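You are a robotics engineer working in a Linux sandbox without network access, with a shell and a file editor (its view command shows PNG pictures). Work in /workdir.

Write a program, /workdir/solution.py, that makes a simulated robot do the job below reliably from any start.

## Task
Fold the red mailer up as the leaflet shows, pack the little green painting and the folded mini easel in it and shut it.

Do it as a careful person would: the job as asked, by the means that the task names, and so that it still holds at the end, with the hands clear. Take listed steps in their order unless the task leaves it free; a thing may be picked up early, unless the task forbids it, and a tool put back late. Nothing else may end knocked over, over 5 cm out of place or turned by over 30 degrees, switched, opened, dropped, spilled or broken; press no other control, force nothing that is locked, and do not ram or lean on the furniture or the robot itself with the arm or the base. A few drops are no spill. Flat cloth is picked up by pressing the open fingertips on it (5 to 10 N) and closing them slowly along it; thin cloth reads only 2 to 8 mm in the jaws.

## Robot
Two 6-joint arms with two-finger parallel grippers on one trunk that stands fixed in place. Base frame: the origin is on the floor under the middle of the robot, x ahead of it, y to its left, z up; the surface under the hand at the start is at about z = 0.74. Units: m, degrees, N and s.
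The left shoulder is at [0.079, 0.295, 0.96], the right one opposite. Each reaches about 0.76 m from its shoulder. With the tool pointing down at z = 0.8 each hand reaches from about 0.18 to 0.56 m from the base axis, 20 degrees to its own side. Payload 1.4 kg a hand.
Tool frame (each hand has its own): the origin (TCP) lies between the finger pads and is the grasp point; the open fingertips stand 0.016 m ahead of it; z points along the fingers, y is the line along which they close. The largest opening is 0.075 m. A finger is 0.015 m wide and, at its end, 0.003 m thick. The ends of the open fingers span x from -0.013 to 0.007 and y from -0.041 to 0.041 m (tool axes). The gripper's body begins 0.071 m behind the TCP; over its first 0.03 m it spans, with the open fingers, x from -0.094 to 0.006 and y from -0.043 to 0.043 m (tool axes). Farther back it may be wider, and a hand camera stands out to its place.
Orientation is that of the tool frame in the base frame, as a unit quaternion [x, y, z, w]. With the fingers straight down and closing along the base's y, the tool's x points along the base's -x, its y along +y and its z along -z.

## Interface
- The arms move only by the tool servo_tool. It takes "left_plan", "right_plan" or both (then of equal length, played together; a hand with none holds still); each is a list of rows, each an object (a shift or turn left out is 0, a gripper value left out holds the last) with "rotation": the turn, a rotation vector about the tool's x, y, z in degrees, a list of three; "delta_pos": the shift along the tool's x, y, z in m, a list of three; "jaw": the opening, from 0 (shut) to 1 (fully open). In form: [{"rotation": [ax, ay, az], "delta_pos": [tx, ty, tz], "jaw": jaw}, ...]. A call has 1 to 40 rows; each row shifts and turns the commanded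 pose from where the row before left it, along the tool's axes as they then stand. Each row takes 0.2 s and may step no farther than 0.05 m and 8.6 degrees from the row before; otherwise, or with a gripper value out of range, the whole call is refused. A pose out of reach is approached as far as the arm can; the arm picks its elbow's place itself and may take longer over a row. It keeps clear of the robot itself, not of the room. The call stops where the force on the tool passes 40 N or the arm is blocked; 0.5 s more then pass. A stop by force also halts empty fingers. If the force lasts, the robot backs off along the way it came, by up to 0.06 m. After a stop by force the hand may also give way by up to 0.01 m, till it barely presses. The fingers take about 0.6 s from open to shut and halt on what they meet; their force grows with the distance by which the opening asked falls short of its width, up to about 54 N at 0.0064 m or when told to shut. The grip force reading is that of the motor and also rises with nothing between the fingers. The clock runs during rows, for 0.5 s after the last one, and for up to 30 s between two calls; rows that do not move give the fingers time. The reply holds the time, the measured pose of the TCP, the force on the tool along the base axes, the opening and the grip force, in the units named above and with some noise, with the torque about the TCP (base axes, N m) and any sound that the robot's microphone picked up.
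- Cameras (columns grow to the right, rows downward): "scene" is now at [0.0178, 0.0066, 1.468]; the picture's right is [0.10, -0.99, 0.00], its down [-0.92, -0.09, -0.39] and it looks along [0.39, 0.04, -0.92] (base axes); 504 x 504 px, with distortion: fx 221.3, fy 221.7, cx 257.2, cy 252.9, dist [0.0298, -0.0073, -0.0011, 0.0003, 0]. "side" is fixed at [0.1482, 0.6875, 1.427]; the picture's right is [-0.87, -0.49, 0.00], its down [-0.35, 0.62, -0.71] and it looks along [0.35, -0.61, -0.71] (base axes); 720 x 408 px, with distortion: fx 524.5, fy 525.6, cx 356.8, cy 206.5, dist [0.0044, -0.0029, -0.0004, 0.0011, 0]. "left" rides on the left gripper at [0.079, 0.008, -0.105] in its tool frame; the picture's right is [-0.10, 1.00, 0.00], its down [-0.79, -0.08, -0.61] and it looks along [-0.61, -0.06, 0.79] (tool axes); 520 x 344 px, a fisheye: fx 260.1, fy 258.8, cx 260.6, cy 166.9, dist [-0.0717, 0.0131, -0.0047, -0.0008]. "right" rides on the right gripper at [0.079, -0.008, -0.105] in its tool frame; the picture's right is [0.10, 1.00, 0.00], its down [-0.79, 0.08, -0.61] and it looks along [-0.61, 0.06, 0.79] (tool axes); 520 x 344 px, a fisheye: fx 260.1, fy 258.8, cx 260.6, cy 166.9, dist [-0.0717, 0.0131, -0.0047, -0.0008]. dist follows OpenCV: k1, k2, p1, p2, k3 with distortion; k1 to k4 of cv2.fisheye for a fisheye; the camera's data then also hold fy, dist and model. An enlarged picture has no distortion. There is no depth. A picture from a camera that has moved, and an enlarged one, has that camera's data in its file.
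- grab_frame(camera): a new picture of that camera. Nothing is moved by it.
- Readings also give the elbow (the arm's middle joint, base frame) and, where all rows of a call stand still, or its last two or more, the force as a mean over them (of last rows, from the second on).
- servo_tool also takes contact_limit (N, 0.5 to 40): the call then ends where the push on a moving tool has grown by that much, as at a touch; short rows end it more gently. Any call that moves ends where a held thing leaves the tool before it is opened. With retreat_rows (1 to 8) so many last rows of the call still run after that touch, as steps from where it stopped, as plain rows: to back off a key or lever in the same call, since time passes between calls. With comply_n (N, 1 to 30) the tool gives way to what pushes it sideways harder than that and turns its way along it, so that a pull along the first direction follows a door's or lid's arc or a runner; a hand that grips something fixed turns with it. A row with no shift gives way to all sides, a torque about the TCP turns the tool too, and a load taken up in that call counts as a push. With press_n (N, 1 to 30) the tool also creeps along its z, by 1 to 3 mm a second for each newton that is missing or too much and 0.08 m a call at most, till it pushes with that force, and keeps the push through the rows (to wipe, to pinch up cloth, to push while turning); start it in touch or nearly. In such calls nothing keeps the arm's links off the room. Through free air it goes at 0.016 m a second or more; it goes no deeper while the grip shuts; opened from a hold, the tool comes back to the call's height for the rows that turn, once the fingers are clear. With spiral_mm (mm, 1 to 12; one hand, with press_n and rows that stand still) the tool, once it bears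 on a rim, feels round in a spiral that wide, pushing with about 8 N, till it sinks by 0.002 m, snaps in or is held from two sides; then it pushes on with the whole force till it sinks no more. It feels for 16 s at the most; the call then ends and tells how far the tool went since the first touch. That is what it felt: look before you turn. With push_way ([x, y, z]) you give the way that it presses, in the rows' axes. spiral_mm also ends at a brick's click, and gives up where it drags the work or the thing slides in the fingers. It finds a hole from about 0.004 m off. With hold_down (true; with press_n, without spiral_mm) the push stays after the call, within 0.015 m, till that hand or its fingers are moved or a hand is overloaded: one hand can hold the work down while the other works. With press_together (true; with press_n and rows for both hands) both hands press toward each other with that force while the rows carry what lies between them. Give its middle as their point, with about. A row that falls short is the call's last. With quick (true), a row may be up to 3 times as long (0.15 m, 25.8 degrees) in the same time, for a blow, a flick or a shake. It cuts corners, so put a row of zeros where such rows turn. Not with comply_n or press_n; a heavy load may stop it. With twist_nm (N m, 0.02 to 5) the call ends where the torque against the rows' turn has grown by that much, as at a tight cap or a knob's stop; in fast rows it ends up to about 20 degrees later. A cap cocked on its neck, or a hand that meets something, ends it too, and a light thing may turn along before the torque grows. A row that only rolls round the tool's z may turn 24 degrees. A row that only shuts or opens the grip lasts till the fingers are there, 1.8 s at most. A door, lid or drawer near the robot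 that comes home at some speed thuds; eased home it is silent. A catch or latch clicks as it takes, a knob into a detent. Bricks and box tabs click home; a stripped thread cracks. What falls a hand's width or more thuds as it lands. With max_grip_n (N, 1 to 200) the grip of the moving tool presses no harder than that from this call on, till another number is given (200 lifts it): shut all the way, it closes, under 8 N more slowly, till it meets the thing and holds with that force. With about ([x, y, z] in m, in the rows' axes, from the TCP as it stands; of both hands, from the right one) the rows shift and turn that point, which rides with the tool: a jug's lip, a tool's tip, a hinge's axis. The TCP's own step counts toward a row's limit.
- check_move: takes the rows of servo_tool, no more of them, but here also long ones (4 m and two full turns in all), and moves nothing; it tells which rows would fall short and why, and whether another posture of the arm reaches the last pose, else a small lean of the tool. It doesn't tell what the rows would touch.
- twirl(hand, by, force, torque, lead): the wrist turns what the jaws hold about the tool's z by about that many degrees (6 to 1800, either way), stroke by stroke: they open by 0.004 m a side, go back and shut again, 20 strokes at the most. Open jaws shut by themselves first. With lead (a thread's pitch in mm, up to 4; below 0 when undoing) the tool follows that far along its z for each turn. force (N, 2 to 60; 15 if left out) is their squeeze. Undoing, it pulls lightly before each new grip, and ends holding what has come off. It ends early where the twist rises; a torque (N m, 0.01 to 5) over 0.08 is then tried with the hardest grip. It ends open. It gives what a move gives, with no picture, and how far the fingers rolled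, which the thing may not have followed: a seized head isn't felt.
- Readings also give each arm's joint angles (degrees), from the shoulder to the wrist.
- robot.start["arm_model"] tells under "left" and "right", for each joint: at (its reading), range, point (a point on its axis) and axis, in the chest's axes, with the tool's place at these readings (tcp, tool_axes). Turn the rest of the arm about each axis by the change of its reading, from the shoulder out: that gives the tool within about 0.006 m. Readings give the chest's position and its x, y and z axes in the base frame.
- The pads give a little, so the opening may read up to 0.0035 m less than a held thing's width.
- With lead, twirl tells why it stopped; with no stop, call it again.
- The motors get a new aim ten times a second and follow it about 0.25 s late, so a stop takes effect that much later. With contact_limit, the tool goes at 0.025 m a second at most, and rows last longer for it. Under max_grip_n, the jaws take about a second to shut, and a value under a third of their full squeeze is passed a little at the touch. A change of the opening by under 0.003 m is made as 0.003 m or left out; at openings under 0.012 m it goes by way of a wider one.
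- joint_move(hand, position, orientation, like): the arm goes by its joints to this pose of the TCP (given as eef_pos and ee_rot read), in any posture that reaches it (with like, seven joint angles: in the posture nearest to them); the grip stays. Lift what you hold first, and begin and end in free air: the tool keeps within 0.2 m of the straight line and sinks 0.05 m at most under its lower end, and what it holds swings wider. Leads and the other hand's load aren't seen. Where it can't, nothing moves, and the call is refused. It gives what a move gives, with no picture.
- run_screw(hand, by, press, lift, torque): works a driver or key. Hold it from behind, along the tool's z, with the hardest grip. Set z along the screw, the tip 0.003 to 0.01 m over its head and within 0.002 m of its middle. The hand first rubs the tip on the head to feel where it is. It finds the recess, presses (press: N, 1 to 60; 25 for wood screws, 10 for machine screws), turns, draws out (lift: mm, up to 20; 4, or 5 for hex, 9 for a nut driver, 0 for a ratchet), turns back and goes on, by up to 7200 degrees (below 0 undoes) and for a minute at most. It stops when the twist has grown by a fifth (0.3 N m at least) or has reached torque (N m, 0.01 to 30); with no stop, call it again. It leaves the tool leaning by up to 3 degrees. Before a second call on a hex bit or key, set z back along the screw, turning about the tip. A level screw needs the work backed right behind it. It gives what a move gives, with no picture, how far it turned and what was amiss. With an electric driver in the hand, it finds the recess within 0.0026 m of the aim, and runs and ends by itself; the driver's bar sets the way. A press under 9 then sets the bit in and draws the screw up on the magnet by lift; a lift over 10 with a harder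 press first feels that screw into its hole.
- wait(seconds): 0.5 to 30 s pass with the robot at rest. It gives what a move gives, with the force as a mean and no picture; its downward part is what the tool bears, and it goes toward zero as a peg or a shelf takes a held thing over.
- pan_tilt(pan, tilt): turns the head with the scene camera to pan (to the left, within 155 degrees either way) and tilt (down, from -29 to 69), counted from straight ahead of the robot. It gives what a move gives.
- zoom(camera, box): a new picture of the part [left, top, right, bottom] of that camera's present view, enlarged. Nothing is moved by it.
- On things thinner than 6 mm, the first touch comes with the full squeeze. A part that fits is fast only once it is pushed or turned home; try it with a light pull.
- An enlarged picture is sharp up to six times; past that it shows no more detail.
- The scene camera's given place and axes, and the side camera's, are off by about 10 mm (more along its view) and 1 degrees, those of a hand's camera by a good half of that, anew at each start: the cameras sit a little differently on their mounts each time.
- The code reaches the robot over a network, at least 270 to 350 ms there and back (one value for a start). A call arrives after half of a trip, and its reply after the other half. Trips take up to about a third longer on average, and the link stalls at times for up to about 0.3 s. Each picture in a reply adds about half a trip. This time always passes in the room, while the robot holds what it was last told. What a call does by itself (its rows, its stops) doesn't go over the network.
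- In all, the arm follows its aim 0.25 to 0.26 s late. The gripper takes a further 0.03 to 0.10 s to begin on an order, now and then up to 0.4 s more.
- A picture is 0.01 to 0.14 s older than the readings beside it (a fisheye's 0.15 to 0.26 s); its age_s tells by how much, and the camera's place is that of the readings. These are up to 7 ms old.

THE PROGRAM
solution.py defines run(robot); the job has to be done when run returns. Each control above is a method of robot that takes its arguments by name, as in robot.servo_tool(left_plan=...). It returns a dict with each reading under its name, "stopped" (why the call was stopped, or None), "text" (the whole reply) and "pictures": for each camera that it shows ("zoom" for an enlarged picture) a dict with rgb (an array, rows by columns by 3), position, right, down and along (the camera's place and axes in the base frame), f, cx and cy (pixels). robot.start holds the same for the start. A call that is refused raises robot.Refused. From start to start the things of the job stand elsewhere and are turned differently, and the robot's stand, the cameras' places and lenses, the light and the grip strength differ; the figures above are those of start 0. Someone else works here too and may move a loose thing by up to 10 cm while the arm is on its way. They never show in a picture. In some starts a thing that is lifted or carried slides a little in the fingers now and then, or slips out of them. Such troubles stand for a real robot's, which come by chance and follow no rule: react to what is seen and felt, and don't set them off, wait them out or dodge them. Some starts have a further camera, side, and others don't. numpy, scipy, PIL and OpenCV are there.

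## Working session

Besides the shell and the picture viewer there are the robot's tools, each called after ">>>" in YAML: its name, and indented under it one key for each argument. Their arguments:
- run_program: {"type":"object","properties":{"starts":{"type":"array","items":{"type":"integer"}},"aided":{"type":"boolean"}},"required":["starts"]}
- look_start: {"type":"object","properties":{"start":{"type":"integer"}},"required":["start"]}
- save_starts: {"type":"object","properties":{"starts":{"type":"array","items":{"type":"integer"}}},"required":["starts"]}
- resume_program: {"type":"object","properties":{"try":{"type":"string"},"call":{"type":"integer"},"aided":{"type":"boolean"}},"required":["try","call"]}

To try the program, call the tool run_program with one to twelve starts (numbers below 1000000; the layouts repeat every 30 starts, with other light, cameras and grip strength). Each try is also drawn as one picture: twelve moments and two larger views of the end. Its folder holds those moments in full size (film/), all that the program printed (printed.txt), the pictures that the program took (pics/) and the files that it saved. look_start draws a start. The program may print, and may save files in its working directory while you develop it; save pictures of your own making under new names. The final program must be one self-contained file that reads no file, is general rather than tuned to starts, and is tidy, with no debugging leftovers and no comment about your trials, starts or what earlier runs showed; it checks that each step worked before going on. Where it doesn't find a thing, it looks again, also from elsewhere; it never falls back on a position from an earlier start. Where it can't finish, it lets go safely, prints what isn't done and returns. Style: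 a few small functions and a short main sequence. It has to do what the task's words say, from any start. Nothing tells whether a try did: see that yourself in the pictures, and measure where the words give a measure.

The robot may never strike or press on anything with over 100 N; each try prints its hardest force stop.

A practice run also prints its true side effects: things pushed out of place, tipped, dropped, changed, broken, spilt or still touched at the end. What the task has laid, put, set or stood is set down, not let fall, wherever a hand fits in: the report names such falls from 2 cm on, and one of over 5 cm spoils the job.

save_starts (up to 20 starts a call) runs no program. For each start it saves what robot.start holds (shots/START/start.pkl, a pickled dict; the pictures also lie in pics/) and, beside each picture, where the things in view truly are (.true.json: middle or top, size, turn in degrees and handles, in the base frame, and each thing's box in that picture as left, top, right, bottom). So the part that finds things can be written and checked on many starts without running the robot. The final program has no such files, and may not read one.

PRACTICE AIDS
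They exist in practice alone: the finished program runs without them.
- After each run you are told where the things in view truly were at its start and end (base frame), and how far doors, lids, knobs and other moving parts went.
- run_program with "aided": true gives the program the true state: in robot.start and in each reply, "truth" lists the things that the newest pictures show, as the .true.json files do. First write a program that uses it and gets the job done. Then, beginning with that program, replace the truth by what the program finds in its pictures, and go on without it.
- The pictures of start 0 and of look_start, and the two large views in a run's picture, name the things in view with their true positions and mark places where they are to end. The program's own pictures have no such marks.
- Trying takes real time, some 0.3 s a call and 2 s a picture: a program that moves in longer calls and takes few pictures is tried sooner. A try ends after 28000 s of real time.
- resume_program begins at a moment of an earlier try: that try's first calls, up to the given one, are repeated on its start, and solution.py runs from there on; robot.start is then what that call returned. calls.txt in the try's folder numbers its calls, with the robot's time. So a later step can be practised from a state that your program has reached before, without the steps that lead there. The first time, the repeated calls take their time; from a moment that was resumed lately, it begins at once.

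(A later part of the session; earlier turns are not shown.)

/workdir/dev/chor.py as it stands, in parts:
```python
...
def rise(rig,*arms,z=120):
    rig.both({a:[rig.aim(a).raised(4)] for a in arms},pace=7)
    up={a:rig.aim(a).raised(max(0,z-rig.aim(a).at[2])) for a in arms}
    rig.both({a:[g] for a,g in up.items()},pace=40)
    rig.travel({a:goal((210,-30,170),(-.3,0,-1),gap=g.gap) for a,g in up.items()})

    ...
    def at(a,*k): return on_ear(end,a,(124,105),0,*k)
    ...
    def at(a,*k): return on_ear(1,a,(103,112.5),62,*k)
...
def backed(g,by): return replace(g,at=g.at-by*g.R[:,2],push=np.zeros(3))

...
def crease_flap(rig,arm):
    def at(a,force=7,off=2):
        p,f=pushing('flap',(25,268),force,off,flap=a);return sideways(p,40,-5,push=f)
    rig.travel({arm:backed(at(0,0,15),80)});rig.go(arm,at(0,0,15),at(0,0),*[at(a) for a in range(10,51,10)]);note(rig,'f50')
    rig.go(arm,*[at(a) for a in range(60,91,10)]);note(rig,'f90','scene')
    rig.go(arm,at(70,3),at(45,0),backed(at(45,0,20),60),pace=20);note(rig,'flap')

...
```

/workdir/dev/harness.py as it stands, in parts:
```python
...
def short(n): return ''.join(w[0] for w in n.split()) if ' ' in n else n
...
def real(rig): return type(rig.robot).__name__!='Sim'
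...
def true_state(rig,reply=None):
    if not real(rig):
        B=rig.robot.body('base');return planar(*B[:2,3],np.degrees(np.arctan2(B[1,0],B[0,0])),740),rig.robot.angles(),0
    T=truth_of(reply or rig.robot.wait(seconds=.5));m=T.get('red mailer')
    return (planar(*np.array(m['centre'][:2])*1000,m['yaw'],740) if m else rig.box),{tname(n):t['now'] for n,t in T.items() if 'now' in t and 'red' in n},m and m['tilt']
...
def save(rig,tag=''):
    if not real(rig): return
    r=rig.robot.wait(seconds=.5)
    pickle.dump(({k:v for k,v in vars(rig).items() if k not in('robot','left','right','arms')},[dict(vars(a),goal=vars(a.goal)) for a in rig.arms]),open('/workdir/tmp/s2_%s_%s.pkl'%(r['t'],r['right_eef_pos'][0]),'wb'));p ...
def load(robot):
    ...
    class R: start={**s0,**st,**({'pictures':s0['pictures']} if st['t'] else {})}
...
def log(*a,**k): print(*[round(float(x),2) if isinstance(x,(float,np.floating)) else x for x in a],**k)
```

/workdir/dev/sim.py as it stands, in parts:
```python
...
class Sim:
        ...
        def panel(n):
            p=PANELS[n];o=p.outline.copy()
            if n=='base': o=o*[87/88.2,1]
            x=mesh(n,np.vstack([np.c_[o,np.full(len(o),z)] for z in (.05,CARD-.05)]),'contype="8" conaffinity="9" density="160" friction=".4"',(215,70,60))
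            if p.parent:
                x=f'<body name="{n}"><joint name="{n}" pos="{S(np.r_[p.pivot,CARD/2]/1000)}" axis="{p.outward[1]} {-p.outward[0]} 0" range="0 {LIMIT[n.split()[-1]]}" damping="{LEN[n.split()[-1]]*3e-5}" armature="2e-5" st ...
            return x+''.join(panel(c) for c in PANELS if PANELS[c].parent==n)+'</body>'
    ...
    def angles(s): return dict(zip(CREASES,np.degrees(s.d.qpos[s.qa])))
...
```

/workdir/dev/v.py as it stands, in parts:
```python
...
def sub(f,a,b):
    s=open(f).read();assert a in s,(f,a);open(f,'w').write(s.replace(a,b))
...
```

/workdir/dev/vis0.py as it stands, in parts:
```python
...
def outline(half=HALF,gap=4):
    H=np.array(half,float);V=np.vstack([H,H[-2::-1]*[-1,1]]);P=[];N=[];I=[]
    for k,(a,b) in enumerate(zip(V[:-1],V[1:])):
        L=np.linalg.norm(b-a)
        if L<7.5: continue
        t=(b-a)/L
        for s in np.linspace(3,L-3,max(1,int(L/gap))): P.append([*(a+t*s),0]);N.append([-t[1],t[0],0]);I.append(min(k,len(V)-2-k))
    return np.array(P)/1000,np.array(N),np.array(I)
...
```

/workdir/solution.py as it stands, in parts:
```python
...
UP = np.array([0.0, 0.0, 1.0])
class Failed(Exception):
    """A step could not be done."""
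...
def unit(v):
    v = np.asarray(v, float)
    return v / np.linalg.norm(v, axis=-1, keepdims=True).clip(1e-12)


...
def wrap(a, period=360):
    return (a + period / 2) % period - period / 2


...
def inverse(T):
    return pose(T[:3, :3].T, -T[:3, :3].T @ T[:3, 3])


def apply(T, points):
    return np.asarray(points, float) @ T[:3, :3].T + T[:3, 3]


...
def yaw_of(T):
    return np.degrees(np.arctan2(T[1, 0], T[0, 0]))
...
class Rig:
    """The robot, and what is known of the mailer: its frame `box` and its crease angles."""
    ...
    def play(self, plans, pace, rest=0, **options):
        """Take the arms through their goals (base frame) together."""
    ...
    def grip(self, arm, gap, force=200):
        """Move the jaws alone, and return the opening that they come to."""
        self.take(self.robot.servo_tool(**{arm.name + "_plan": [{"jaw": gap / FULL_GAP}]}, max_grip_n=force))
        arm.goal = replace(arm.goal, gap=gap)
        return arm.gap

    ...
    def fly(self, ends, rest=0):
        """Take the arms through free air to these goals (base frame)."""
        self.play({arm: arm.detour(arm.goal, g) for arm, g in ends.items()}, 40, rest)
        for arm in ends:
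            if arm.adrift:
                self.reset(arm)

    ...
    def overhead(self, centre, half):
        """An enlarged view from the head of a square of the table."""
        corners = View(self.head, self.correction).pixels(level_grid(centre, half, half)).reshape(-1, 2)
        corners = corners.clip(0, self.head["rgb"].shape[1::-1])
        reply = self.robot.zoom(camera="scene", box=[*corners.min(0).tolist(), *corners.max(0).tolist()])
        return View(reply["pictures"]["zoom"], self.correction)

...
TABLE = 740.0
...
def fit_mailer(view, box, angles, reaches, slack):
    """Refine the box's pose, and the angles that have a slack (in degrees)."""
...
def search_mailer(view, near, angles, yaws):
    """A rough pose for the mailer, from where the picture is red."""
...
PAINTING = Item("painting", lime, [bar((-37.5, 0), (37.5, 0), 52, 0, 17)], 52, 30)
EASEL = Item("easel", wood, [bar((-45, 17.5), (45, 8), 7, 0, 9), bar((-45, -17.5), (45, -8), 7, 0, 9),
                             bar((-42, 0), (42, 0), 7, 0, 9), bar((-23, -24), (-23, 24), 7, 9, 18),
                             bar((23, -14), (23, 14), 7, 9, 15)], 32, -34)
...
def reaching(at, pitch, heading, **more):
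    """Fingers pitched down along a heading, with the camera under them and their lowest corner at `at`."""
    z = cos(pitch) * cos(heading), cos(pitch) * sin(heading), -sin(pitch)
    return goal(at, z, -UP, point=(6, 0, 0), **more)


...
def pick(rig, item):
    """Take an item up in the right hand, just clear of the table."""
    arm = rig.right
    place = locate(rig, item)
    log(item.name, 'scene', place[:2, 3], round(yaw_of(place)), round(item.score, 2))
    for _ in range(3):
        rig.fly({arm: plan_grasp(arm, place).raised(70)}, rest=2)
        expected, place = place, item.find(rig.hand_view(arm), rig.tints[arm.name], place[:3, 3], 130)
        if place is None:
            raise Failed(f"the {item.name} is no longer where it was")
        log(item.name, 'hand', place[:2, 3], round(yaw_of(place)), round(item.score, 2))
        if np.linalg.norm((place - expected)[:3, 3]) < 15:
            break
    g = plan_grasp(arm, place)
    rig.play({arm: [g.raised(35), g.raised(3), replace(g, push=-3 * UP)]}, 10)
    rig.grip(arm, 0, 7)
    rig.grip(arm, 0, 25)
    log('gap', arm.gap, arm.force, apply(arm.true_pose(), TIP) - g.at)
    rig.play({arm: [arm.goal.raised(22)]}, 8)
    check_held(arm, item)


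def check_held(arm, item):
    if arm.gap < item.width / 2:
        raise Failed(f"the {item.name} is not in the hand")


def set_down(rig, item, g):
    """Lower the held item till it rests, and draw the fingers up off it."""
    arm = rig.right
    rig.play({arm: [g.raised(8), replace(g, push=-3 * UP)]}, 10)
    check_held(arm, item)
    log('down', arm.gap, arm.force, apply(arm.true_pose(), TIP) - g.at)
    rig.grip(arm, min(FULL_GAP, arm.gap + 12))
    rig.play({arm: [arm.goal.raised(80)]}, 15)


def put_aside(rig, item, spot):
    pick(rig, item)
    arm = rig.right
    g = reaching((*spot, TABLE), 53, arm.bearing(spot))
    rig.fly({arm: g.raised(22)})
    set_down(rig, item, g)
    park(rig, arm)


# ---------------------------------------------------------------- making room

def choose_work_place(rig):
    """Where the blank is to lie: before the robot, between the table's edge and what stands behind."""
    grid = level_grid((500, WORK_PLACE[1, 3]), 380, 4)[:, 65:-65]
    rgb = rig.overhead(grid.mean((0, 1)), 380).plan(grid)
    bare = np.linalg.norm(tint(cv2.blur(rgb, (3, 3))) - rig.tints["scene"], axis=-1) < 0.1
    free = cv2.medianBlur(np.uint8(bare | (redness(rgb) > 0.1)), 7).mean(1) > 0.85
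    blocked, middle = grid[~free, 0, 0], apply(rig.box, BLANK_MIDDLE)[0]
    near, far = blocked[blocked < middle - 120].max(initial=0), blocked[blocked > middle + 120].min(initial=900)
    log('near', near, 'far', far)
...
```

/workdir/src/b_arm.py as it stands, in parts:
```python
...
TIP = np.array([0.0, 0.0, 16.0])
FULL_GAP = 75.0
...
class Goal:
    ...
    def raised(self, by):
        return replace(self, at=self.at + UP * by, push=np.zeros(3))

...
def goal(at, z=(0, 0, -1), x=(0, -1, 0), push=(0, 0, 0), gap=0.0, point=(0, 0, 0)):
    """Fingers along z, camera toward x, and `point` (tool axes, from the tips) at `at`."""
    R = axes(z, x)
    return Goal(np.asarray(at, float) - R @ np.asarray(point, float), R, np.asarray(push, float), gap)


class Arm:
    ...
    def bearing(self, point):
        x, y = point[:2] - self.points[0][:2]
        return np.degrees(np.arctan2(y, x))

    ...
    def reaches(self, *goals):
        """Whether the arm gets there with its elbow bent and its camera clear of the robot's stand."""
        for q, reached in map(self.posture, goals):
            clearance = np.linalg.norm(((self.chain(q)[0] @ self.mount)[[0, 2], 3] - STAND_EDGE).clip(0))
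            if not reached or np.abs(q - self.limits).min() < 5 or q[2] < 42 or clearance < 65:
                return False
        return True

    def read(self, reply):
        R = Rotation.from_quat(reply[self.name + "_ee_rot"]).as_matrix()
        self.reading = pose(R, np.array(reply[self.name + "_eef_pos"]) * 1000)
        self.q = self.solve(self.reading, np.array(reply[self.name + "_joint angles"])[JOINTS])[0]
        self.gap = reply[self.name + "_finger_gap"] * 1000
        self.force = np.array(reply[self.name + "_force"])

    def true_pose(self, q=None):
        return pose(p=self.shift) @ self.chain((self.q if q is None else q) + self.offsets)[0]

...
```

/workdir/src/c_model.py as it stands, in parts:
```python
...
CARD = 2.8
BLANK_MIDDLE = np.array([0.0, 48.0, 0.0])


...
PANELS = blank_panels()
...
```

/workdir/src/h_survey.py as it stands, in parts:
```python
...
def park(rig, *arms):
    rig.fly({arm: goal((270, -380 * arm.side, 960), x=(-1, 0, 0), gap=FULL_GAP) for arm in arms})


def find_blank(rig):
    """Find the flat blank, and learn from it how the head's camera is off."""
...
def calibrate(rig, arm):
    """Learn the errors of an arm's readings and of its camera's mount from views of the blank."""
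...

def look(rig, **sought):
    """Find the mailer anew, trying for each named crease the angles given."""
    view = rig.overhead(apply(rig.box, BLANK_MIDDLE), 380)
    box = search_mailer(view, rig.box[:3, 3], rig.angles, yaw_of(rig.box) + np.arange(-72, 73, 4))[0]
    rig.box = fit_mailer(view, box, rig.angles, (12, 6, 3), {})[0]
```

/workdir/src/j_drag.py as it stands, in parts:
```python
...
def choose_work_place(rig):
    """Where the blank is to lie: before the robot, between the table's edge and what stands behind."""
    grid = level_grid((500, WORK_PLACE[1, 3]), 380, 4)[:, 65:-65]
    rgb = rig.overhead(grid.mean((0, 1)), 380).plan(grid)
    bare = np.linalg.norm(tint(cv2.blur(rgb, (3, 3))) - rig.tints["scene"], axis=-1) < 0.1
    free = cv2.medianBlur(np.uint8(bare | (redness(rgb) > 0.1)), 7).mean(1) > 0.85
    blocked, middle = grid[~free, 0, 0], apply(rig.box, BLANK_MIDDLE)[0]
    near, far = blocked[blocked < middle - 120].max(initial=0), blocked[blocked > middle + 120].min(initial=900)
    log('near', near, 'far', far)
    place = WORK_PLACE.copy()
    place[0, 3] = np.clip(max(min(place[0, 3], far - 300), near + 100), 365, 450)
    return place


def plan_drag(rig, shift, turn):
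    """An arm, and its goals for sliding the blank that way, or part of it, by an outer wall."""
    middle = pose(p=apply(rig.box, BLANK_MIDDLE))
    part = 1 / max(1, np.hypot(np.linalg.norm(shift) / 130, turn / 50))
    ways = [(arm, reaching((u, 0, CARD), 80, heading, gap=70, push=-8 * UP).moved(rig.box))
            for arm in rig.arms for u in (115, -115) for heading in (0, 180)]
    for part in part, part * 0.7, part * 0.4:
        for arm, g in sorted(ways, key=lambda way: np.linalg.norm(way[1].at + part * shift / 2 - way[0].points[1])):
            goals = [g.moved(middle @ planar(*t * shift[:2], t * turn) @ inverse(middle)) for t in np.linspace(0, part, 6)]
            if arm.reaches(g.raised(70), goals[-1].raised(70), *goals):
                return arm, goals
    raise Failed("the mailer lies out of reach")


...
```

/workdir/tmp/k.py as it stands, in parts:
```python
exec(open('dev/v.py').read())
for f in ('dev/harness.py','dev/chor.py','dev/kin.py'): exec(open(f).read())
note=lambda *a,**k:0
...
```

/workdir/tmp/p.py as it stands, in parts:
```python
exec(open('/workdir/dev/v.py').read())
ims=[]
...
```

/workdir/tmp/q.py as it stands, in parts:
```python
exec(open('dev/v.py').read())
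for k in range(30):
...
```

```bash
cd /workdir && sed -i 's/q\[2\] < 42/q[2] < 37/' src/b_arm.py && python3 - <<'E'
exec(open('dev/v.py').read())
s=open('src/j_drag.py').read();a=s.index('def plan_drag')
open('src/j_drag.py','w').write(s[:a].replace('''    return place
''','''    return place, near
''').replace('before the robot, between the table\'s edge and what stands behind."""','between the table\'s near edge, also given, and what stands behind."""')+'''def trail(box, handle, shift, turn):
    """The way to pull a point of the blank for it to trail toward a shift and turn, and what is left."""
    points, middle = [apply(box, handle)], apply(box, BLANK_MIDDLE)
    for _ in range(8):
        lever = np.cross(UP, points[-1] - middle)
        step = shift + np.radians(turn) * lever
        step /= max(1, np.linalg.norm(step) / 18)
        turned = lever @ step / (GYRATION ** 2 + lever @ lever)
        moved = step - turned * lever
        middle, shift, turn = middle + moved, shift - moved, turn - np.degrees(turned)
        points.append(points[-1] + step)
    return points, np.hypot(np.linalg.norm(shift), GYRATION * np.radians(turn))


def plan_drag(rig, shift, turn, edge):
    """The arm and the goals of the best pull within reach."""
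    handles = [BLANK_MIDDLE + CARD * UP + 25 * unit(shift) @ rig.box[:3, :3]]
    handles += [(*(panel.outline.min(0) + panel.outline.max(0)) / 2, CARD) for panel in PANELS.values()]
    for points, _ in sorted((trail(rig.box, handle, shift, turn) for handle in handles), key=lambda way: way[1]):
        push = 3 * unit(points[-1] - points[0]) - 7 * UP
        for arm in sorted(rig.arms, key=lambda arm: np.linalg.norm(points[-1] - arm.points[1])):
            goals = [reaching(point, 78, arm.bearing(point), push=push) for point in points]
            if np.min(points, 0)[0] > edge + 30 and arm.reaches(goals[0].raised(60), goals[-1].raised(60), *goals):
                return arm, goals
    raise Failed("the mailer lies out of reach")


def drag_blank(rig, place, edge):
    """Slide the blank to its place under the fingertips: first along, then round."""
    for _ in range(16):
        look(rig, lost=True)
        shift, turn = apply(place, BLANK_MIDDLE) - apply(rig.box, BLANK_MIDDLE), wrap(yaw_of(place) - yaw_of(rig.box))
        log('drag', shift[:2].round(), round(turn), end=' ')
        if np.linalg.norm(shift) < 12 and abs(turn) < 3.5:
            return
        arm, goals = plan_drag(rig, 1.25 * shift, 1.25 * turn * (np.linalg.norm(shift) < 70), edge)
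        rig.fly({arm: goals[0].raised(60)})
        rig.play({arm: [goals[0].raised(6), replace(goals[0], push=-7 * UP)]}, 12)
        rig.play({arm: goals}, 20)
        log(arm.name[0], apply(inverse(rig.box), goals[0].at)[:2].round(), (goals[-1].at - goals[0].at)[:2].round(), 'lag', (apply(arm.true_pose(), TIP) - arm.goal.at).round(), arm.force[2])
        rig.play({arm: [goals[-1].raised(60)]}, 20)
        park(rig, arm)
    raise Failed("the mailer does not slide to where both hands can fold it")


def make_room(rig):
    """Put the goods aside and bring the blank square before the robot."""
    for item, y in ((PAINTING, -420), (EASEL, -330)):
        put_aside(rig, item, (max(400, rig.box[0, 3] - 50), y))
    save(rig, 'aside')
    drag_blank(rig, *choose_work_place(rig))
''')
sub('src/c_model.py','BLANK_MIDDLE = np.array([0.0, 48.0, 0.0])\n','BLANK_MIDDLE = np.array([0.0, 54.0, 0.0])\nGYRATION = 145.0\n')
s=open('src/i_goods.py').read();a=s.index('def put_aside')
open('src/i_goods.py','w').write(s[:a]+'''def put_aside(rig, item, spot):
    arm = rig.right
    g = pick(rig, item)
    g = reaching((*spot, TABLE), np.degrees(np.arcsin(-g.R[2, 2])), arm.bearing(spot))
    rig.fly({arm: g.raised(22)})
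    set_down(rig, item, g)
    park(rig, arm)


def pack(rig, item):
    arm = rig.right
    pick(rig, item)
    g = reaching((item.berth, 1, CARD), 53, 90).moved(rig.box)
    rig.fly({arm: replace(g, at=apply(rig.box, (150, 1, 28)))})
    rig.play({arm: [replace(g, at=apply(rig.box, (135, 1, 80))), g.raised(74)]}, 25)
    check_held(arm, item)
    set_down(rig, item, g)
    park(rig, arm)
''')
sub('src/i_goods.py','''    rig.play({arm: [arm.goal.raised(22)]}, 8)
    check_held(arm, item)
''','''    rig.play({arm: [arm.goal.raised(22)]}, 8)
    check_held(arm, item)
    return g
''')
s=open('src/h_survey.py').read();a=s.index('def look(')
open('src/h_survey.py','w').write(s[:a]+'''def look(rig, lost=False):
    """Find the mailer anew."""
    view = rig.overhead(apply(rig.box, BLANK_MIDDLE), 380)
    box = search_mailer(view, rig.box[:3, 3], rig.angles, yaw_of(rig.box) + np.arange(-72, 73, 4))[0]
    rig.box = fit_mailer(view, box, rig.angles, (12, 6, 3), {})[0]
''')
E
cat >> dev/harness.py <<'E'
def true_look(rig,tag=''):
    if not real(rig):
        B,A,_=true_state(rig);rig.box=B;rig.angles.update(A);return
    z=rig.robot.zoom;got=[]
    class P:
        def zoom(s,**k): got.append(z(**k));return got[-1]
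    rob,rig.robot=rig.robot,P();v=rig.overhead(apply(rig.box,(0,130,0)),275);rig.robot=rob
    B,A,tilt=true_state(rig,got[0]);before=rig.box,dict(rig.angles)
    if tilt is not None: rig.box=rig.W@B
    rig.angles.update(A);rig.looks=getattr(rig,'looks',0)+1
    v.rgb=v.rgb.astype('u1');pickle.dump((tag,vars(v),before,(rig.box,dict(rig.angles),tilt),[vars(a) for a in rig.arms if 0],[a.true_pose() for a in rig.arms]),open('look_%02d.pkl'%rig.looks,'wb'))
    D=inverse(before[0])@rig.box
    print(tag,'| box %.0f %.0f y%.0f t%s |'%(*D[:2,3],yaw_of(D),tilt),' '.join('%s=%.0f'%(short(n),A[n]) for n in A if abs(A[n]-before[1][n])>2.5),'| g %.1f %.1f'%(rig.right.gap,rig.left.gap))
E
sed -i "s/;print('SAVED',tag,r\['t'\])/;open('saved.txt','a').write('SAVED %s %s\\\\n'%(tag,r['t']))/" dev/harness.py
cat > sv <<'E'
#!/bin/sh
d=$(ls -d /workdir/runs/${1}* | tail -1); echo $d; cat $d/saved.txt | while read a n t; do echo -n "$n:$(grep " $t s wait" $d/calls.txt | cut -d' ' -f1) "; done; echo
E
cat > dev/g1.py <<'E'
note=lambda *a,**k:0
def run(robot):
    rig=Rig(robot);L,R=rig.left,rig.right;rig.cams=robot.start['pictures']
    find_blank(rig);rig.cams['scene']=rig.head;rig.W=rig.box@inverse(true_state(rig)[0])
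    for a in rig.arms: calibrate(rig,a)
    save(rig,'cal');make_room(rig);save(rig,'room')
    rig.W=rig.box@inverse(true_state(rig)[0])
    for a in rig.arms: calibrate(rig,a)
    rise(rig,L,R);save(rig,'cal2')
    S=[(crease_ear,a,e) for a in (R,L) for e in (1,-1)]+[(lip,L),(crease_wall,R,1),(crease_wall,R,-1),(lip,R,True),(pinch_front,R),(hold_ears,L),(let_go_front,R),(raise_side,R),(roll_side,R),(seat,R),(hold_side,R),(let_go_ears,L),(raise_side,L),(roll_side,L),(seat,L),(rise,L),(let_go_side,R),(park,R),(pack,PAINTING),(pack,EASEL),(hold_lid,L),(crease_wing,R),(let_go,L),(crease_wing,L),(let_go_wing,R),(crease_flap,R),(rise,R),(hold_top,R),(let_go_wing,L),(tuck,L),(rise,R)]
    try:
        for f,*a in S: f(rig,*a);true_look(rig,f.__name__);save(rig,f.__name__)
    except Failed as e: print('FAILED',f.__name__,e)
E
sed -i "s/^        log('view'.*$//; s/log('\\\\ncal', fit.x, 'rms', fit.fun\[:-19\].std().round(2), fit.fun\[-19:-15\])/log('cal', len(shots), fit.x[6:], fit.fun[:-19].std())/" src/h_survey.py
python3 - <<'E'
exec(open('/workdir/dev/v.py').read())
sub('dev/chor.py','backed(at(0,0,15),80)','backed(at(0,0,15),60)')
sub('src/i_goods.py','''    rig.grip(arm, min(FULL_GAP, arm.gap + 12))
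    rig.play({arm: [arm.goal.raised(80)]}, 15)''','''    rig.grip(arm, min(FULL_GAP, arm.gap + 10))
    rig.play({arm: [arm.goal.raised(90)]}, 15)''')
E
./mk2 dev/g1.py; python3 -c "exec(open('solution.py').read())"; grep -n "log(" src/h_survey.py; grep -n SAVED dev/harness.py | cut -c250-
```

```text
73:    log('cal', len(shots), fit.x[6:], fit.fun[:-19].std())
('SAVED %s %s\n'%(tag,r['t']))
```

>>> run_program:
  starts: [8,10,9,4]
  aided: true

```text
start 8: the program crashed; ended at 383 s after 166 calls; force stops 0; side effects: none; picture: runs/065_start8/film.png
truly, at the start (base frame, m): red mailer middle [0.522, 0.159, 0.741], turned 149.0 degrees; little green painting middle [0.355, -0.166, 0.748], turned -46.0 degrees; red mailer inside top [0.52, 0.155, 0.743], turned 149.0 degrees; folded mini easel middle [0.646, -0.095, 0.749], turned 149.0 degrees; catch beaker middle [0.335, 0.415, 0.775], turned -90.0 degrees; drain hopper middle [0.335, 0.64, 0.765], turned -90.0 degrees; thumb nut middle [0.431, 0.415, 0.757], turned -90.0 degrees; thumb nut middle [0.483, 0.415, 0.757], turned -90.0 degrees; spacer tube middle [0.529, 0.415, 0.787], turned -90.0 degrees; red mailer right inner wall middle [0.365, 0.253, 0.741], turned to 0.0 degrees (shut 90.0, open 0.0); peg board middle [0.505, 0.415, 0.753], turned -90.0 degrees; red mailer right wall top middle [0.393, 0.236, 0.741], turned to 0.0 degrees (shut 90.0, open 0.0); red mailer right front ear middle [0.472, 0.288, 0.741], turned to -0.0 degrees (shut 90.0, open 0.0); spacer tube middle [0.579, 0.415, 0.787], turned -90.0 degrees; red mailer right outer wall middle [0.421, 0.219, 0.741], turned to -0.0 degrees (shut 90.0, open 0.0)
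truly, at the end (base frame, m): red mailer middle [0.395, 0.022, 0.742], turned -93.0 degrees; little green painting middle [0.483, -0.408, 0.748], turned -106.0 degrees; red mailer inside top [0.399, 0.022, 0.743], turned -93.0 degrees; folded mini easel middle [0.498, -0.318, 0.749], turned 88.0 degrees; catch beaker middle [0.335, 0.415, 0.775], turned -90.0 degrees; thumb nut middle [0.431, 0.415, 0.757], turned -90.0 degrees; thumb nut middle [0.483, 0.415, 0.757], turned -90.0 degrees; spacer tube middle [0.529, 0.415, 0.787], turned -90.0 degrees; red mailer left inner wall middle [0.405, 0.205, 0.741], turned to 0.1 degrees (shut 90.0, open 0.0); peg board middle [0.505, 0.415, 0.753], turned -90.0 degrees; drain hopper middle [0.335, 0.64, 0.765], turned -90.0 degrees; red mailer right inner wall middle [0.385, -0.161, 0.742], turned to 0.1 degrees (shut 90.0, open 0.0); red mailer left wall top middle [0.404, 0.172, 0.742], turned to -0.1 degrees (shut 90.0, open 0.0); red mailer left front ear middle [0.317, 0.136, 0.742], turned to 0.2 degrees (shut 90.0, open 0.0); red mailer right wall top middle [0.387, -0.129, 0.742], turned to -0.1 degrees (shut 90.0, open 0.0); red mailer left outer wall middle [0.402, 0.14, 0.742], turned to -0.0 degrees (shut 90.0, open 0.0)
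truly, parts that move: red mailer right inner wall turns from 90 (shut) to 0 (open) degrees: 0 at the start, 0 to 0.2 on the way, 0.1 at the end; red mailer right wall top turns from 90 (shut) to 0 (open) degrees: 0 at the start, -0.2 to 0 on the way, -0.1 at the end; red mailer right front ear turns from 90 (shut) to 0 (open) degrees: -0 at the start, -0 to 0.4 on the way, 0.3 at the end; red mailer right outer wall turns from 90 (shut) to 0 (open) degrees: -0 at the start, -0.1 to 0.1 on the way, 0 at the end; red mailer right back ear turns from 90 (shut) to 0 (open) degrees: 0 at the start, 0 to 0.4 on the way, 0.4 at the end; red mailer tuck flap turns from 90 (shut) to 0 (open) degrees: -0 at the start, -0 to 0.1 on the way, 0.1 at the end; red mailer left lid wing turns from 90 (shut) to 0 (open) degrees: 0 at the start, 0 to 0.3 on the way, 0.3 at the end; red mailer lid turns from 90 (shut) to 0 (open) degrees: -0 at the start, -0 to 0.1 on the way, 0 at the end
cal 8 [ -0.3   0.3  -0.1  -2.    2.    0.2 -12.2  -2.8   1.5] 0.78
cal 8 [ 0.4  0.4 -0.2  2.2 -0.7 -2.2 12.7 -6.2 -0.9] 0.79
painting scene [ 356.2 -174.4] 44 0.68
painting hand [ 351.2 -174.4] 44 0.7
gap 51.5 [-3.7 -1.3  9.6] [-3.6 -3.2 -2.1]
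down 51.5 [-4.6  1.3  9.5] [-5.3  0.3 -2.4]
easel scene [ 645.7 -106.3] -120 0.72
easel hand [ 644.7 -106.3] -120 0.88
gap 30.0 [ 1.5 -0.6  7.1] [-1.1 -0.5 -2. ]
down 30.0 [-2.8 -0.1  5.5] [-4.5  0.  -2.5]
near 232.0 far 772.0
drag [-44. -93.] 121 l [-9. 78.] [ -55. -118.] lag [ 3.  6. -0.] 7.8
drag [-8. -7.] 121 l [145.  -0.] [ -91. -112.] lag [4. 7. 1.] 10.2
drag [35. 55.] 104 r [ -5. 249.] [142.  13.] lag [10.  2. -2.] 0.1
drag [34. 54.] 103 r [ -5. 249.] [142.  14.] lag [11.  3. -3.] 1.0
drag [31. 52.] 103 r [ -5. 249.] [142.  16.] lag [ 8.  3. -4.] 1.3
drag [26. 50.] 101 r [ -5. 249.] [142.  19.] lag [12.  2. -3.] 0.5
drag [18. 48.] 99 r [ -5. 249.] [141.  24.] lag [12.  3. -3.] 0.8
drag [ 8. 46.] 95 l [ -5. -84.] [-142.    6.] lag [ 6.  0. -0.] 7.7
drag [70. 37.] 85 l [-27.  48.] [88. 47.] lag [-2. -2. -1.] 4.8
drag [14. 14.] 84 r [ 97. 165.] [136. -46.] lag [ 1.  2. -2.] 4.8
drag [-43.  24.] 62 l [-115.  -82.] [-143.   11.] lag [-13.   5.  -4.] 1.7
drag [-10.  13.] 48 l [-185.    5.] [-132.   53.] lag [-1. -1. -2.] 4.9
drag [ 42. -11.] 29 r [177.   2.] [128. -68.] lag [ 8. -1. -2.] 0.3
drag [22. -7.] 22 r [177.   3.] [107. -52.] lag [ 6. -0. -3.] 0.7
drag [ 2. -4.] 15 r [178.   4.] [ 58. -31.] lag [ 6. -0. -2.] 0.6
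drag [-14.   1.] 8 l [-182.    6.] [-52.  -5.] lag [-5. -0. -1.] 3.5
Traceback (most recent call last):
  File "solution.py", line 1180, in run
    save(rig,'cal');make_room(rig);save(rig,'room')
                    ~~~~~~~~~^^^^^
  File "solution.py", line 929, in make_room
    drag_blank(rig, *choose_work_place(rig))
    ~~~~~~~~~~^^^^^^^^^^^^^^^^^^^^^^^^^^^^^^
  File "solution.py", line 921, in drag_blank
    raise Failed("the mailer does not slide to where both hands can fold it")
<run_path>.Failed: the mailer does not slide to where both hands can fold it

start 10: the program ran to its end; ended at 430 s after 184 calls; force stops 0; side effects: none; picture: runs/065_start10/film.png
truly, at the start (base frame, m): red mailer middle [0.473, 0.159, 0.741], turned -95.0 degrees; little green painting middle [0.449, -0.148, 0.748], turned 38.0 degrees; red mailer inside top [0.477, 0.159, 0.743], turned -95.0 degrees; folded mini easel middle [0.646, -0.089, 0.749], turned -153.0 degrees; red mailer front wall middle [0.387, 0.166, 0.741], turned to -0.0 degrees (shut 90.0, open 0.0); red mailer left front ear middle [0.397, 0.275, 0.741], turned to -0.0 degrees (shut 90.0, open 0.0); red mailer right front ear middle [0.38, 0.056, 0.741], turned to -0.0 degrees (shut 90.0, open 0.0); red mailer left outer wall middle [0.482, 0.277, 0.741], turned to -0.0 degrees (shut 90.0, open 0.0); red mailer right outer wall middle [0.463, 0.042, 0.741], turned to -0.0 degrees (shut 90.0, open 0.0); red mailer left wall top middle [0.485, 0.31, 0.741], turned to 0.0 degrees (shut 90.0, open 0.0); red mailer right wall top middle [0.461, 0.009, 0.741], turned to 0.0 degrees (shut 90.0, open 0.0); red mailer left inner wall middle [0.487, 0.342, 0.741], turned to 0.0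 degrees (shut 90.0, open 0.0); red mailer right inner wall middle [0.458, -0.023, 0.741], turned to 0.0 degrees (shut 90.0, open 0.0); red mailer back wall middle [0.559, 0.152, 0.741], turned to -0.0 degrees (shut 90.0, open 0.0); red mailer left back ear middle [0.566, 0.262, 0.741], turned to 0.0 degrees (shut 90.0, open 0.0); red mailer right back ear middle [0.548, 0.043, 0.741], turned to 0.0 degrees (shut 90.0, open 0.0)
truly, at the end (base frame, m): red mailer middle [0.299, -0.168, 0.079], turned 121.0 degrees; little green painting middle [0.43, -0.425, 0.748], turned 73.0 degrees; red mailer inside top [0.295, -0.17, 0.08], turned 121.0 degrees; folded mini easel middle [0.446, -0.342, 0.749], turned -107.0 degrees; catch beaker middle [0.485, 0.465, 0.775], turned -90.0 degrees; thumb nut middle [0.581, 0.465, 0.757], turned -90.0 degrees; thumb nut middle [0.633, 0.465, 0.757], turned -90.0 degrees; spacer tube middle [0.679, 0.465, 0.787], turned -90.0 degrees; peg board middle [0.655, 0.465, 0.753], turned -90.0 degrees; spacer tube middle [0.729, 0.465, 0.787], turned -90.0 degrees
truly, parts that move: red mailer front wall turns from 90 (shut) to 0 (open) degrees: -0 at the start, -6.1 to -0 on the way, -1.5 at the end; red mailer left front ear turns from 90 (shut) to 0 (open) degrees: -0 at the start, -0 to 0.4 on the way, 0.3 at the end; red mailer right front ear turns from 90 (shut) to 0 (open) degrees: -0 at the start, -0 to 0.1 on the way, 0.1 at the end; red mailer left outer wall turns from 90 (shut) to 0 (open) degrees: -0 at the start, -0 to 0.1 on the way, -0 at the end; red mailer right outer wall turns from 90 (shut) to 0 (open) degrees: -0 at the start, -0 to 0.1 on the way, 0 at the end; red mailer left wall top turns from 90 (shut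) to 0 (open) degrees: 0 at the start, -0.1 to 0 on the way, -0.1 at the end; red mailer right wall top turns from 90 (shut) to 0 (open) degrees: 0 at the start, 0 to 0 on the way, -0 at the end; red mailer left inner wall turns from 90 (shut) to 0 (open) degrees: 0 at the start, -0.1 to 0.2 on the way, -0.1 at the end
cal 7 [-0.1  0.5  0.1  1.5  2.7  2.1 28.7 14.4  1.2] 0.87
cal 8 [ 0.8  0.1 -0.1  1.6  0.4 -2.5 36.7 10.4 -0.5] 0.8
painting scene [ 476.1 -138.9] 128 0.69
painting hand [ 474.1 -139.9] 128 0.69
gap 51.8 [-0.8  1.4  5.4] [-1.4  0.3 -1.6]
down 51.8 [-6.2  2.5 13.6] [-5.3  1.8 -2.7]
easel scene [671.4 -82.1] -64 0.62
easel hand [669.4 -83.1] -64 0.85
gap 47.5 [0.7 0.5 5.2] [ 0.7 -0.5 -2. ]
down 47.5 [-3.   0.5  8.8] [-3.2  1.4 -2.2]
near 400.0 far 900.0
drag [ -52. -153.] 4 l [26. 54.] [ -47. -138.] lag [4. 6. 0.] 9.8
drag [-28. -68.] 6 l [26. 53.] [-36. -86.] lag [4. 6. 1.] 8.6
drag [-10. -14.] 6 l [-182.    6.] [-39. -23.] lag [ 6.  2. -0.] 7.1
drag [0. 0.] 2 cal 8 [-0.1  0.1  0.4  1.7  2.7  2.1 29.9 15.4 -0.3] 0.86
cal 8 [ 0.8  0.4 -0.4  1.7  0.5 -2.5 36.1 11.7 -1. ] 0.87
crease_ear | box -0 1 y0 t0 | rbe=90 | g 0.0 0.0
crease_ear | box 15 -23 y-16 t1 |  | g 0.0 0.0
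crease_ear | box 0 0 y-0 t0 | lbe=91 | g 0.0 0.0
   >> heard: thud
crease_ear | box 180 -47 y-131 t10 |  | g 0.0 0.0
   >> right hand out of reach, approached as far as the arm can: row 13 (row 13: the arm would meet the robot's body; short by 0.026 m and 0.0 degrees)
FAILED lip a move fell short

start 9: the program crashed; ended at 141 s after 63 calls; force stops 0; side effects: none; picture: runs/065_start9/film.png
truly, at the start (base frame, m): red mailer middle [0.374, 0.127, 0.741], turned -101.0 degrees; little green painting middle [0.402, -0.157, 0.748], turned 43.0 degrees; red mailer inside top [0.378, 0.126, 0.743], turned -101.0 degrees; folded mini easel middle [0.514, -0.09, 0.749], turned 87.0 degrees; red mailer front wall middle [0.29, 0.144, 0.741], turned to 0.0 degrees (shut 90.0, open 0.0); red mailer left front ear middle [0.312, 0.252, 0.741], turned to -0.0 degrees (shut 90.0, open 0.0); red mailer right front ear middle [0.269, 0.036, 0.741], turned to -0.0 degrees (shut 90.0, open 0.0); red mailer left outer wall middle [0.397, 0.243, 0.741], turned to -0.0 degrees (shut 90.0, open 0.0); red mailer left wall top middle [0.403, 0.275, 0.741], turned to 0.0 degrees (shut 90.0, open 0.0); red mailer right outer wall middle [0.35, 0.011, 0.741], turned to -0.0 degrees (shut 90.0, open 0.0); red mailer back wall middle [0.458, 0.11, 0.741], turned to -0.0 degrees (shut 90.0, open 0.0); red mailer left inner wall middle [0.41, 0.307, 0.741], turned to 0.0 degrees (shut 90.0, open 0.0); red mailer right wall top middle [0.344, -0.021, 0.741], turned to 0.0 degrees (shut 90.0, open 0.0); red mailer left back ear middle [0.478, 0.218, 0.741], turned to 0.0 degrees (shut 90.0, open 0.0); poured clock face middle [0.615, -0.585, 0.788], turned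 -90.0 degrees; red mailer right back ear middle [0.435, 0.003, 0.741], turned to 0.0 degrees (shut 90.0, open 0.0)
truly, at the end (base frame, m): red mailer middle [0.374, 0.127, 0.741], turned -101.0 degrees; little green painting middle [0.4, -0.422, 0.748], turned 71.0 degrees; red mailer inside top [0.378, 0.126, 0.743], turned -101.0 degrees; folded mini easel middle [0.571, -0.095, 0.749], turned 86.0 degrees; red mailer right lid wing middle [0.522, -0.003, 0.741], turned to 0.0 degrees (shut 90.0, open 0.0); red mailer right back ear middle [0.435, 0.003, 0.741], turned to 0.0 degrees (shut 90.0, open 0.0); red mailer right inner wall middle [0.338, -0.052, 0.741], turned to 0.0 degrees (shut 90.0, open 0.0); red mailer right wall top middle [0.344, -0.021, 0.741], turned to 0.0 degrees (shut 90.0, open 0.0); red mailer lid middle [0.541, 0.094, 0.741], turned to -0.0 degrees (shut 90.0, open 0.0); red mailer right outer wall middle [0.35, 0.011, 0.741], turned to -0.0 degrees (shut 90.0, open 0.0); red mailer tuck flap middle [0.62, 0.078, 0.741], turned to -0.0 degrees (shut 90.0, open 0.0); red mailer back wall middle [0.458, 0.11, 0.741], turned to -0.0 degrees (shut 90.0, open 0.0); catch beaker middle [0.335, 0.465, 0.775], turned -90.0 degrees; red mailer left front ear middle [0.312, 0.252, 0.741], turned to -0.0 degrees (shut 90.0, open 0.0); red mailer right front ear middle [0.269, 0.036, 0.741], turned to -0.0 degrees (shut 90.0, open 0.0); thumb nut middle [0.431, 0.465, 0.757], turned -90.0 degrees
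truly, parts that move: red mailer front wall turns from 90 (shut) to 0 (open) degrees: 0 at the start, 0 to 0 on the way, 0 at the end; red mailer left front ear turns from 90 (shut) to 0 (open) degrees: -0 at the start, -0 to -0 on the way, -0 at the end; red mailer right front ear turns from 90 (shut) to 0 (open) degrees: -0 at the start, -0 to -0 on the way, -0 at the end; red mailer left outer wall turns from 90 (shut) to 0 (open) degrees: -0 at the start, -0 to -0 on the way, -0 at the end; red mailer left wall top turns from 90 (shut) to 0 (open) degrees: 0 at the start, 0 to 0 on the way, 0 at the end; red mailer right outer wall turns from 90 (shut) to 0 (open) degrees: -0 at the start, -0 to -0 on the way, -0 at the end; red mailer back wall turns from 90 (shut) to 0 (open) degrees: -0 at the start, -0 to -0 on the way, -0 at the end; red mailer left inner wall turns from 90 (shut) to 0 (open) degrees: 0 at the start, 0 to 0 on the way, 0 at the end
cal 8 [ -0.2   0.9  -1.   -2.9  -0.2   1.1 -16.9   4.5   2.7] 0.81
cal 8 [  0.7  -0.1  -0.2  -2.8   1.3  -1.3 -11.7   6.5   0.9] 0.71
painting scene [ 403.1 -149.7] 132 0.72
painting hand [ 401.1 -149.7] 132 0.72
gap 51.7 [-0.6  3.3  7.2] [-3.2 -2.1 -1.4]
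down 51.7 [-6.3  2.5 12.8] [-5.2  2.6 -2.5]
easel scene [516.  -85.1] 176 0.75
easel hand [514.  -84.1] 176 0.91
gap 0.0 [-1.8 -0.8  6. ] [-1.1 -2.  -2.2]
Traceback (most recent call last):
  File "solution.py", line 1180, in run
    save(rig,'cal');make_room(rig);save(rig,'room')
                    ~~~~~~~~~^^^^^
  File "solution.py", line 927, in make_room
    put_aside(rig, item, (max(400, rig.box[0, 3] - 50), y))
    ~~~~~~~~~^^^^^^^^^^^^^^^^^^^^^^^^^^^^^^^^^^^^^^^^^^^^^^
  File "solution.py", line 845, in put_aside
    g = pick(rig, item)
  File "solution.py", line 824, in pick
    check_held(arm, item)
    ~~~~~~~~~~^^^^^^^^^^^
  File "solution.py", line 830, in check_held
    raise Failed(f"the {item.name} is not in the hand")
<run_path>.Failed: the easel is not in the hand

start 4: the program ran to its end; ended at 538 s after 215 calls; force stops 1, the hardest at 40 N; side effects: mailer is still touched; picture: runs/065_start4/film.png
truly, at the start (base frame, m): red mailer middle [0.392, 0.179, 0.741], turned -72.0 degrees; little green painting middle [0.411, -0.176, 0.748], turned -127.0 degrees; red mailer inside top [0.396, 0.18, 0.743], turned -72.0 degrees; folded mini easel middle [0.686, -0.047, 0.749], turned -78.0 degrees; red mailer front wall middle [0.31, 0.152, 0.741], turned to 0.0 degrees (shut 90.0, open 0.0); red mailer left front ear middle [0.277, 0.257, 0.741], turned to -0.0 degrees (shut 90.0, open 0.0); red mailer right front ear middle [0.345, 0.048, 0.741], turned to -0.0 degrees (shut 90.0, open 0.0); red mailer left outer wall middle [0.355, 0.291, 0.741], turned to -0.0 degrees (shut 90.0, open 0.0); red mailer left wall top middle [0.345, 0.322, 0.741], turned to 0.0 degrees (shut 90.0, open 0.0); red mailer right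 outer wall middle [0.428, 0.067, 0.741], turned to -0.0 degrees (shut 90.0, open 0.0); red mailer back wall middle [0.474, 0.205, 0.741], turned to -0.0 degrees (shut 90.0, open 0.0); red mailer left inner wall middle [0.335, 0.353, 0.741], turned to 0.0 degrees (shut 90.0, open 0.0); red mailer right wall top middle [0.439, 0.035, 0.741], turned to 0.0 degrees (shut 90.0, open 0.0); red mailer left back ear middle [0.439, 0.309, 0.741], turned to 0.0 degrees (shut 90.0, open 0.0); red mailer right back ear middle [0.506, 0.1, 0.741], turned to 0.0 degrees (shut 90.0, open 0.0); red mailer right inner wall middle [0.449, 0.005, 0.741], turned to 0.0 degrees (shut 90.0, open 0.0)
truly, at the end (base frame, m): red mailer middle [0.413, 0.003, 0.741], turned -88.0 degrees; little green painting middle [0.389, -0.417, 0.748], turned -110.0 degrees; red mailer inside top [0.417, 0.003, 0.743], turned -88.0 degrees; folded mini easel middle [0.413, -0.331, 0.749], turned -95.0 degrees; red mailer right front ear middle [0.332, -0.084, 0.768], turned to 90.9 degrees (shut 90.0, open 0.0); red mailer left outer wall middle [0.409, 0.121, 0.742], turned to 0.4 degrees (shut 90.0, open 0.0); red mailer left back ear middle [0.476, 0.089, 0.778], turned to 90.6 degrees (shut 90.0, open 0.0); red mailer left front ear middle [0.326, 0.085, 0.768], turned to 90.8 degrees (shut 90.0, open 0.0); red mailer front wall middle [0.327, 0.0, 0.743], turned to 2.2 degrees (shut 90.0, open 0.0); red mailer back wall middle [0.494, 0.005, 0.758], turned to 33.1 degrees (shut 90.0, open 0.0); red mailer left wall top middle [0.408, 0.154, 0.742], turned to 2.3 degrees (shut 90.0, open 0.0); red mailer right outer wall middle [0.416, -0.115, 0.742], turned to 0.2 degrees (shut 90.0, open 0.0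); red mailer left inner wall middle [0.407, 0.185, 0.748], turned to 8.7 degrees (shut 90.0, open 0.0); red mailer right wall top middle [0.417, -0.148, 0.742], turned to -0.1 degrees (shut 90.0, open 0.0); red mailer right back ear middle [0.482, -0.08, 0.778], turned to 90.6 degrees (shut 90.0, open 0.0); red mailer right inner wall middle [0.418, -0.18, 0.742], turned to 0.0 degrees (shut 90.0, open 0.0)
truly, parts that move: red mailer front wall turns from 90 (shut) to 0 (open) degrees: 0 at the start, 0 to 2.2 on the way, 2.2 at the end; red mailer left front ear turns from 90 (shut) to 0 (open) degrees: -0 at the start, -0 to 172 on the way, 90.8 at the end; red mailer right front ear turns from 90 (shut) to 0 (open) degrees: -0 at the start, -0 to 172 on the way, 90.9 at the end; red mailer left outer wall turns from 90 (shut) to 0 (open) degrees: -0 at the start, -0.1 to 0.4 on the way, 0.4 at the end; red mailer left wall top turns from 90 (shut) to 0 (open) degrees: 0 at the start, -0.3 to 16.6 on the way, 2.3 at the end; red mailer right outer wall turns from 90 (shut) to 0 (open) degrees: -0 at the start, -0 to 0.3 on the way, 0.2 at the end; red mailer back wall turns from 90 (shut) to 0 (open) degrees: -0 at the start, -0.1 to 81.3 on the way, 33.1 at the end; red mailer left inner wall turns from 90 (shut) to 0 (open) degrees: 0 at the start, -0.1 to 27.3 on the way, 8.7 at the end
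cal 8 [ 1.4  0.9  0.1  1.8  1.8 -0.5 16.6 -3.5  2.2] 0.95
cal 8 [-1.3 -0.2  0.3  0.9 -0.2 -1.2 -0.4 -6.5 -1. ] 0.71
painting scene [ 417.9 -172.9] 144 0.72
painting hand [ 414.9 -175.9] 144 0.71
gap 51.7 [-3.7  1.  10.6] [-1.4 -0.5 -1. ]
down 51.7 [-5.5  3.4 14. ] [-6.2  2.3 -2. ]
easel scene [689.1 -38.3] 12 0.78
easel hand [684.1 -39.3] 12 0.86
gap 47.2 [-6.5 -2.2  4.2] [-2.5  0.2 -3.7]
down 47.2 [-9.8  2.4 20.1] [-3.   0.1 -1.6]
near 280.0 far 812.0
drag [  12. -189.] -20 l [28. 52.] [   9. -145.] lag [-1.  5.  0.] 10.3
drag [   2. -103.] -18 l [28. 51.] [   1. -130.] lag [1. 7. 1.] 10.5
drag [ -6. -22.] -17 r [182.   6.] [-77. -16.] lag [-1. -0. -2.] 4.7
drag [21. -5.] -8 l [-147.    5.] [52.  5.] lag [-8. -0. -1.] 7.8
drag [-11.   1.] -2 cal 8 [ 1.5  0.5 -0.1  2.2  1.7 -0.2 17.9 -2.8 -0.4] 0.91
cal 8 [-1.5  0.1  0.1  1.  -0.  -1.1 -1.6 -6.5 -0.6] 0.88
crease_ear | box 0 0 y-0 t0 | rbe=91 | g 0.0 0.0
crease_ear | box -0 1 y-0 t0 | rfe=90 | g 0.0 0.0
crease_ear | box 0 0 y-0 t0 | lbe=91 | g 0.0 0.0
crease_ear | box -1 0 y-0 t0 | lfe=91 | g 0.0 0.0
lip | box 0 0 y-0 t0 | li=9 lt=2 | g 0.0 0.0
crease_wall | box 1 -2 y-2 t0 |  | g 0.0 0.0
   >> stopped in row 14 (left hand): the force on the tool passed its limit at 40 N (the readings are from after the stop); the commanded pose is now the measured one
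FAILED crease_wall stopped in row 14 (left hand): the force on the tool passed its limit at 40 N (the readings are from after the stop); the commanded pose is now the measured one
```

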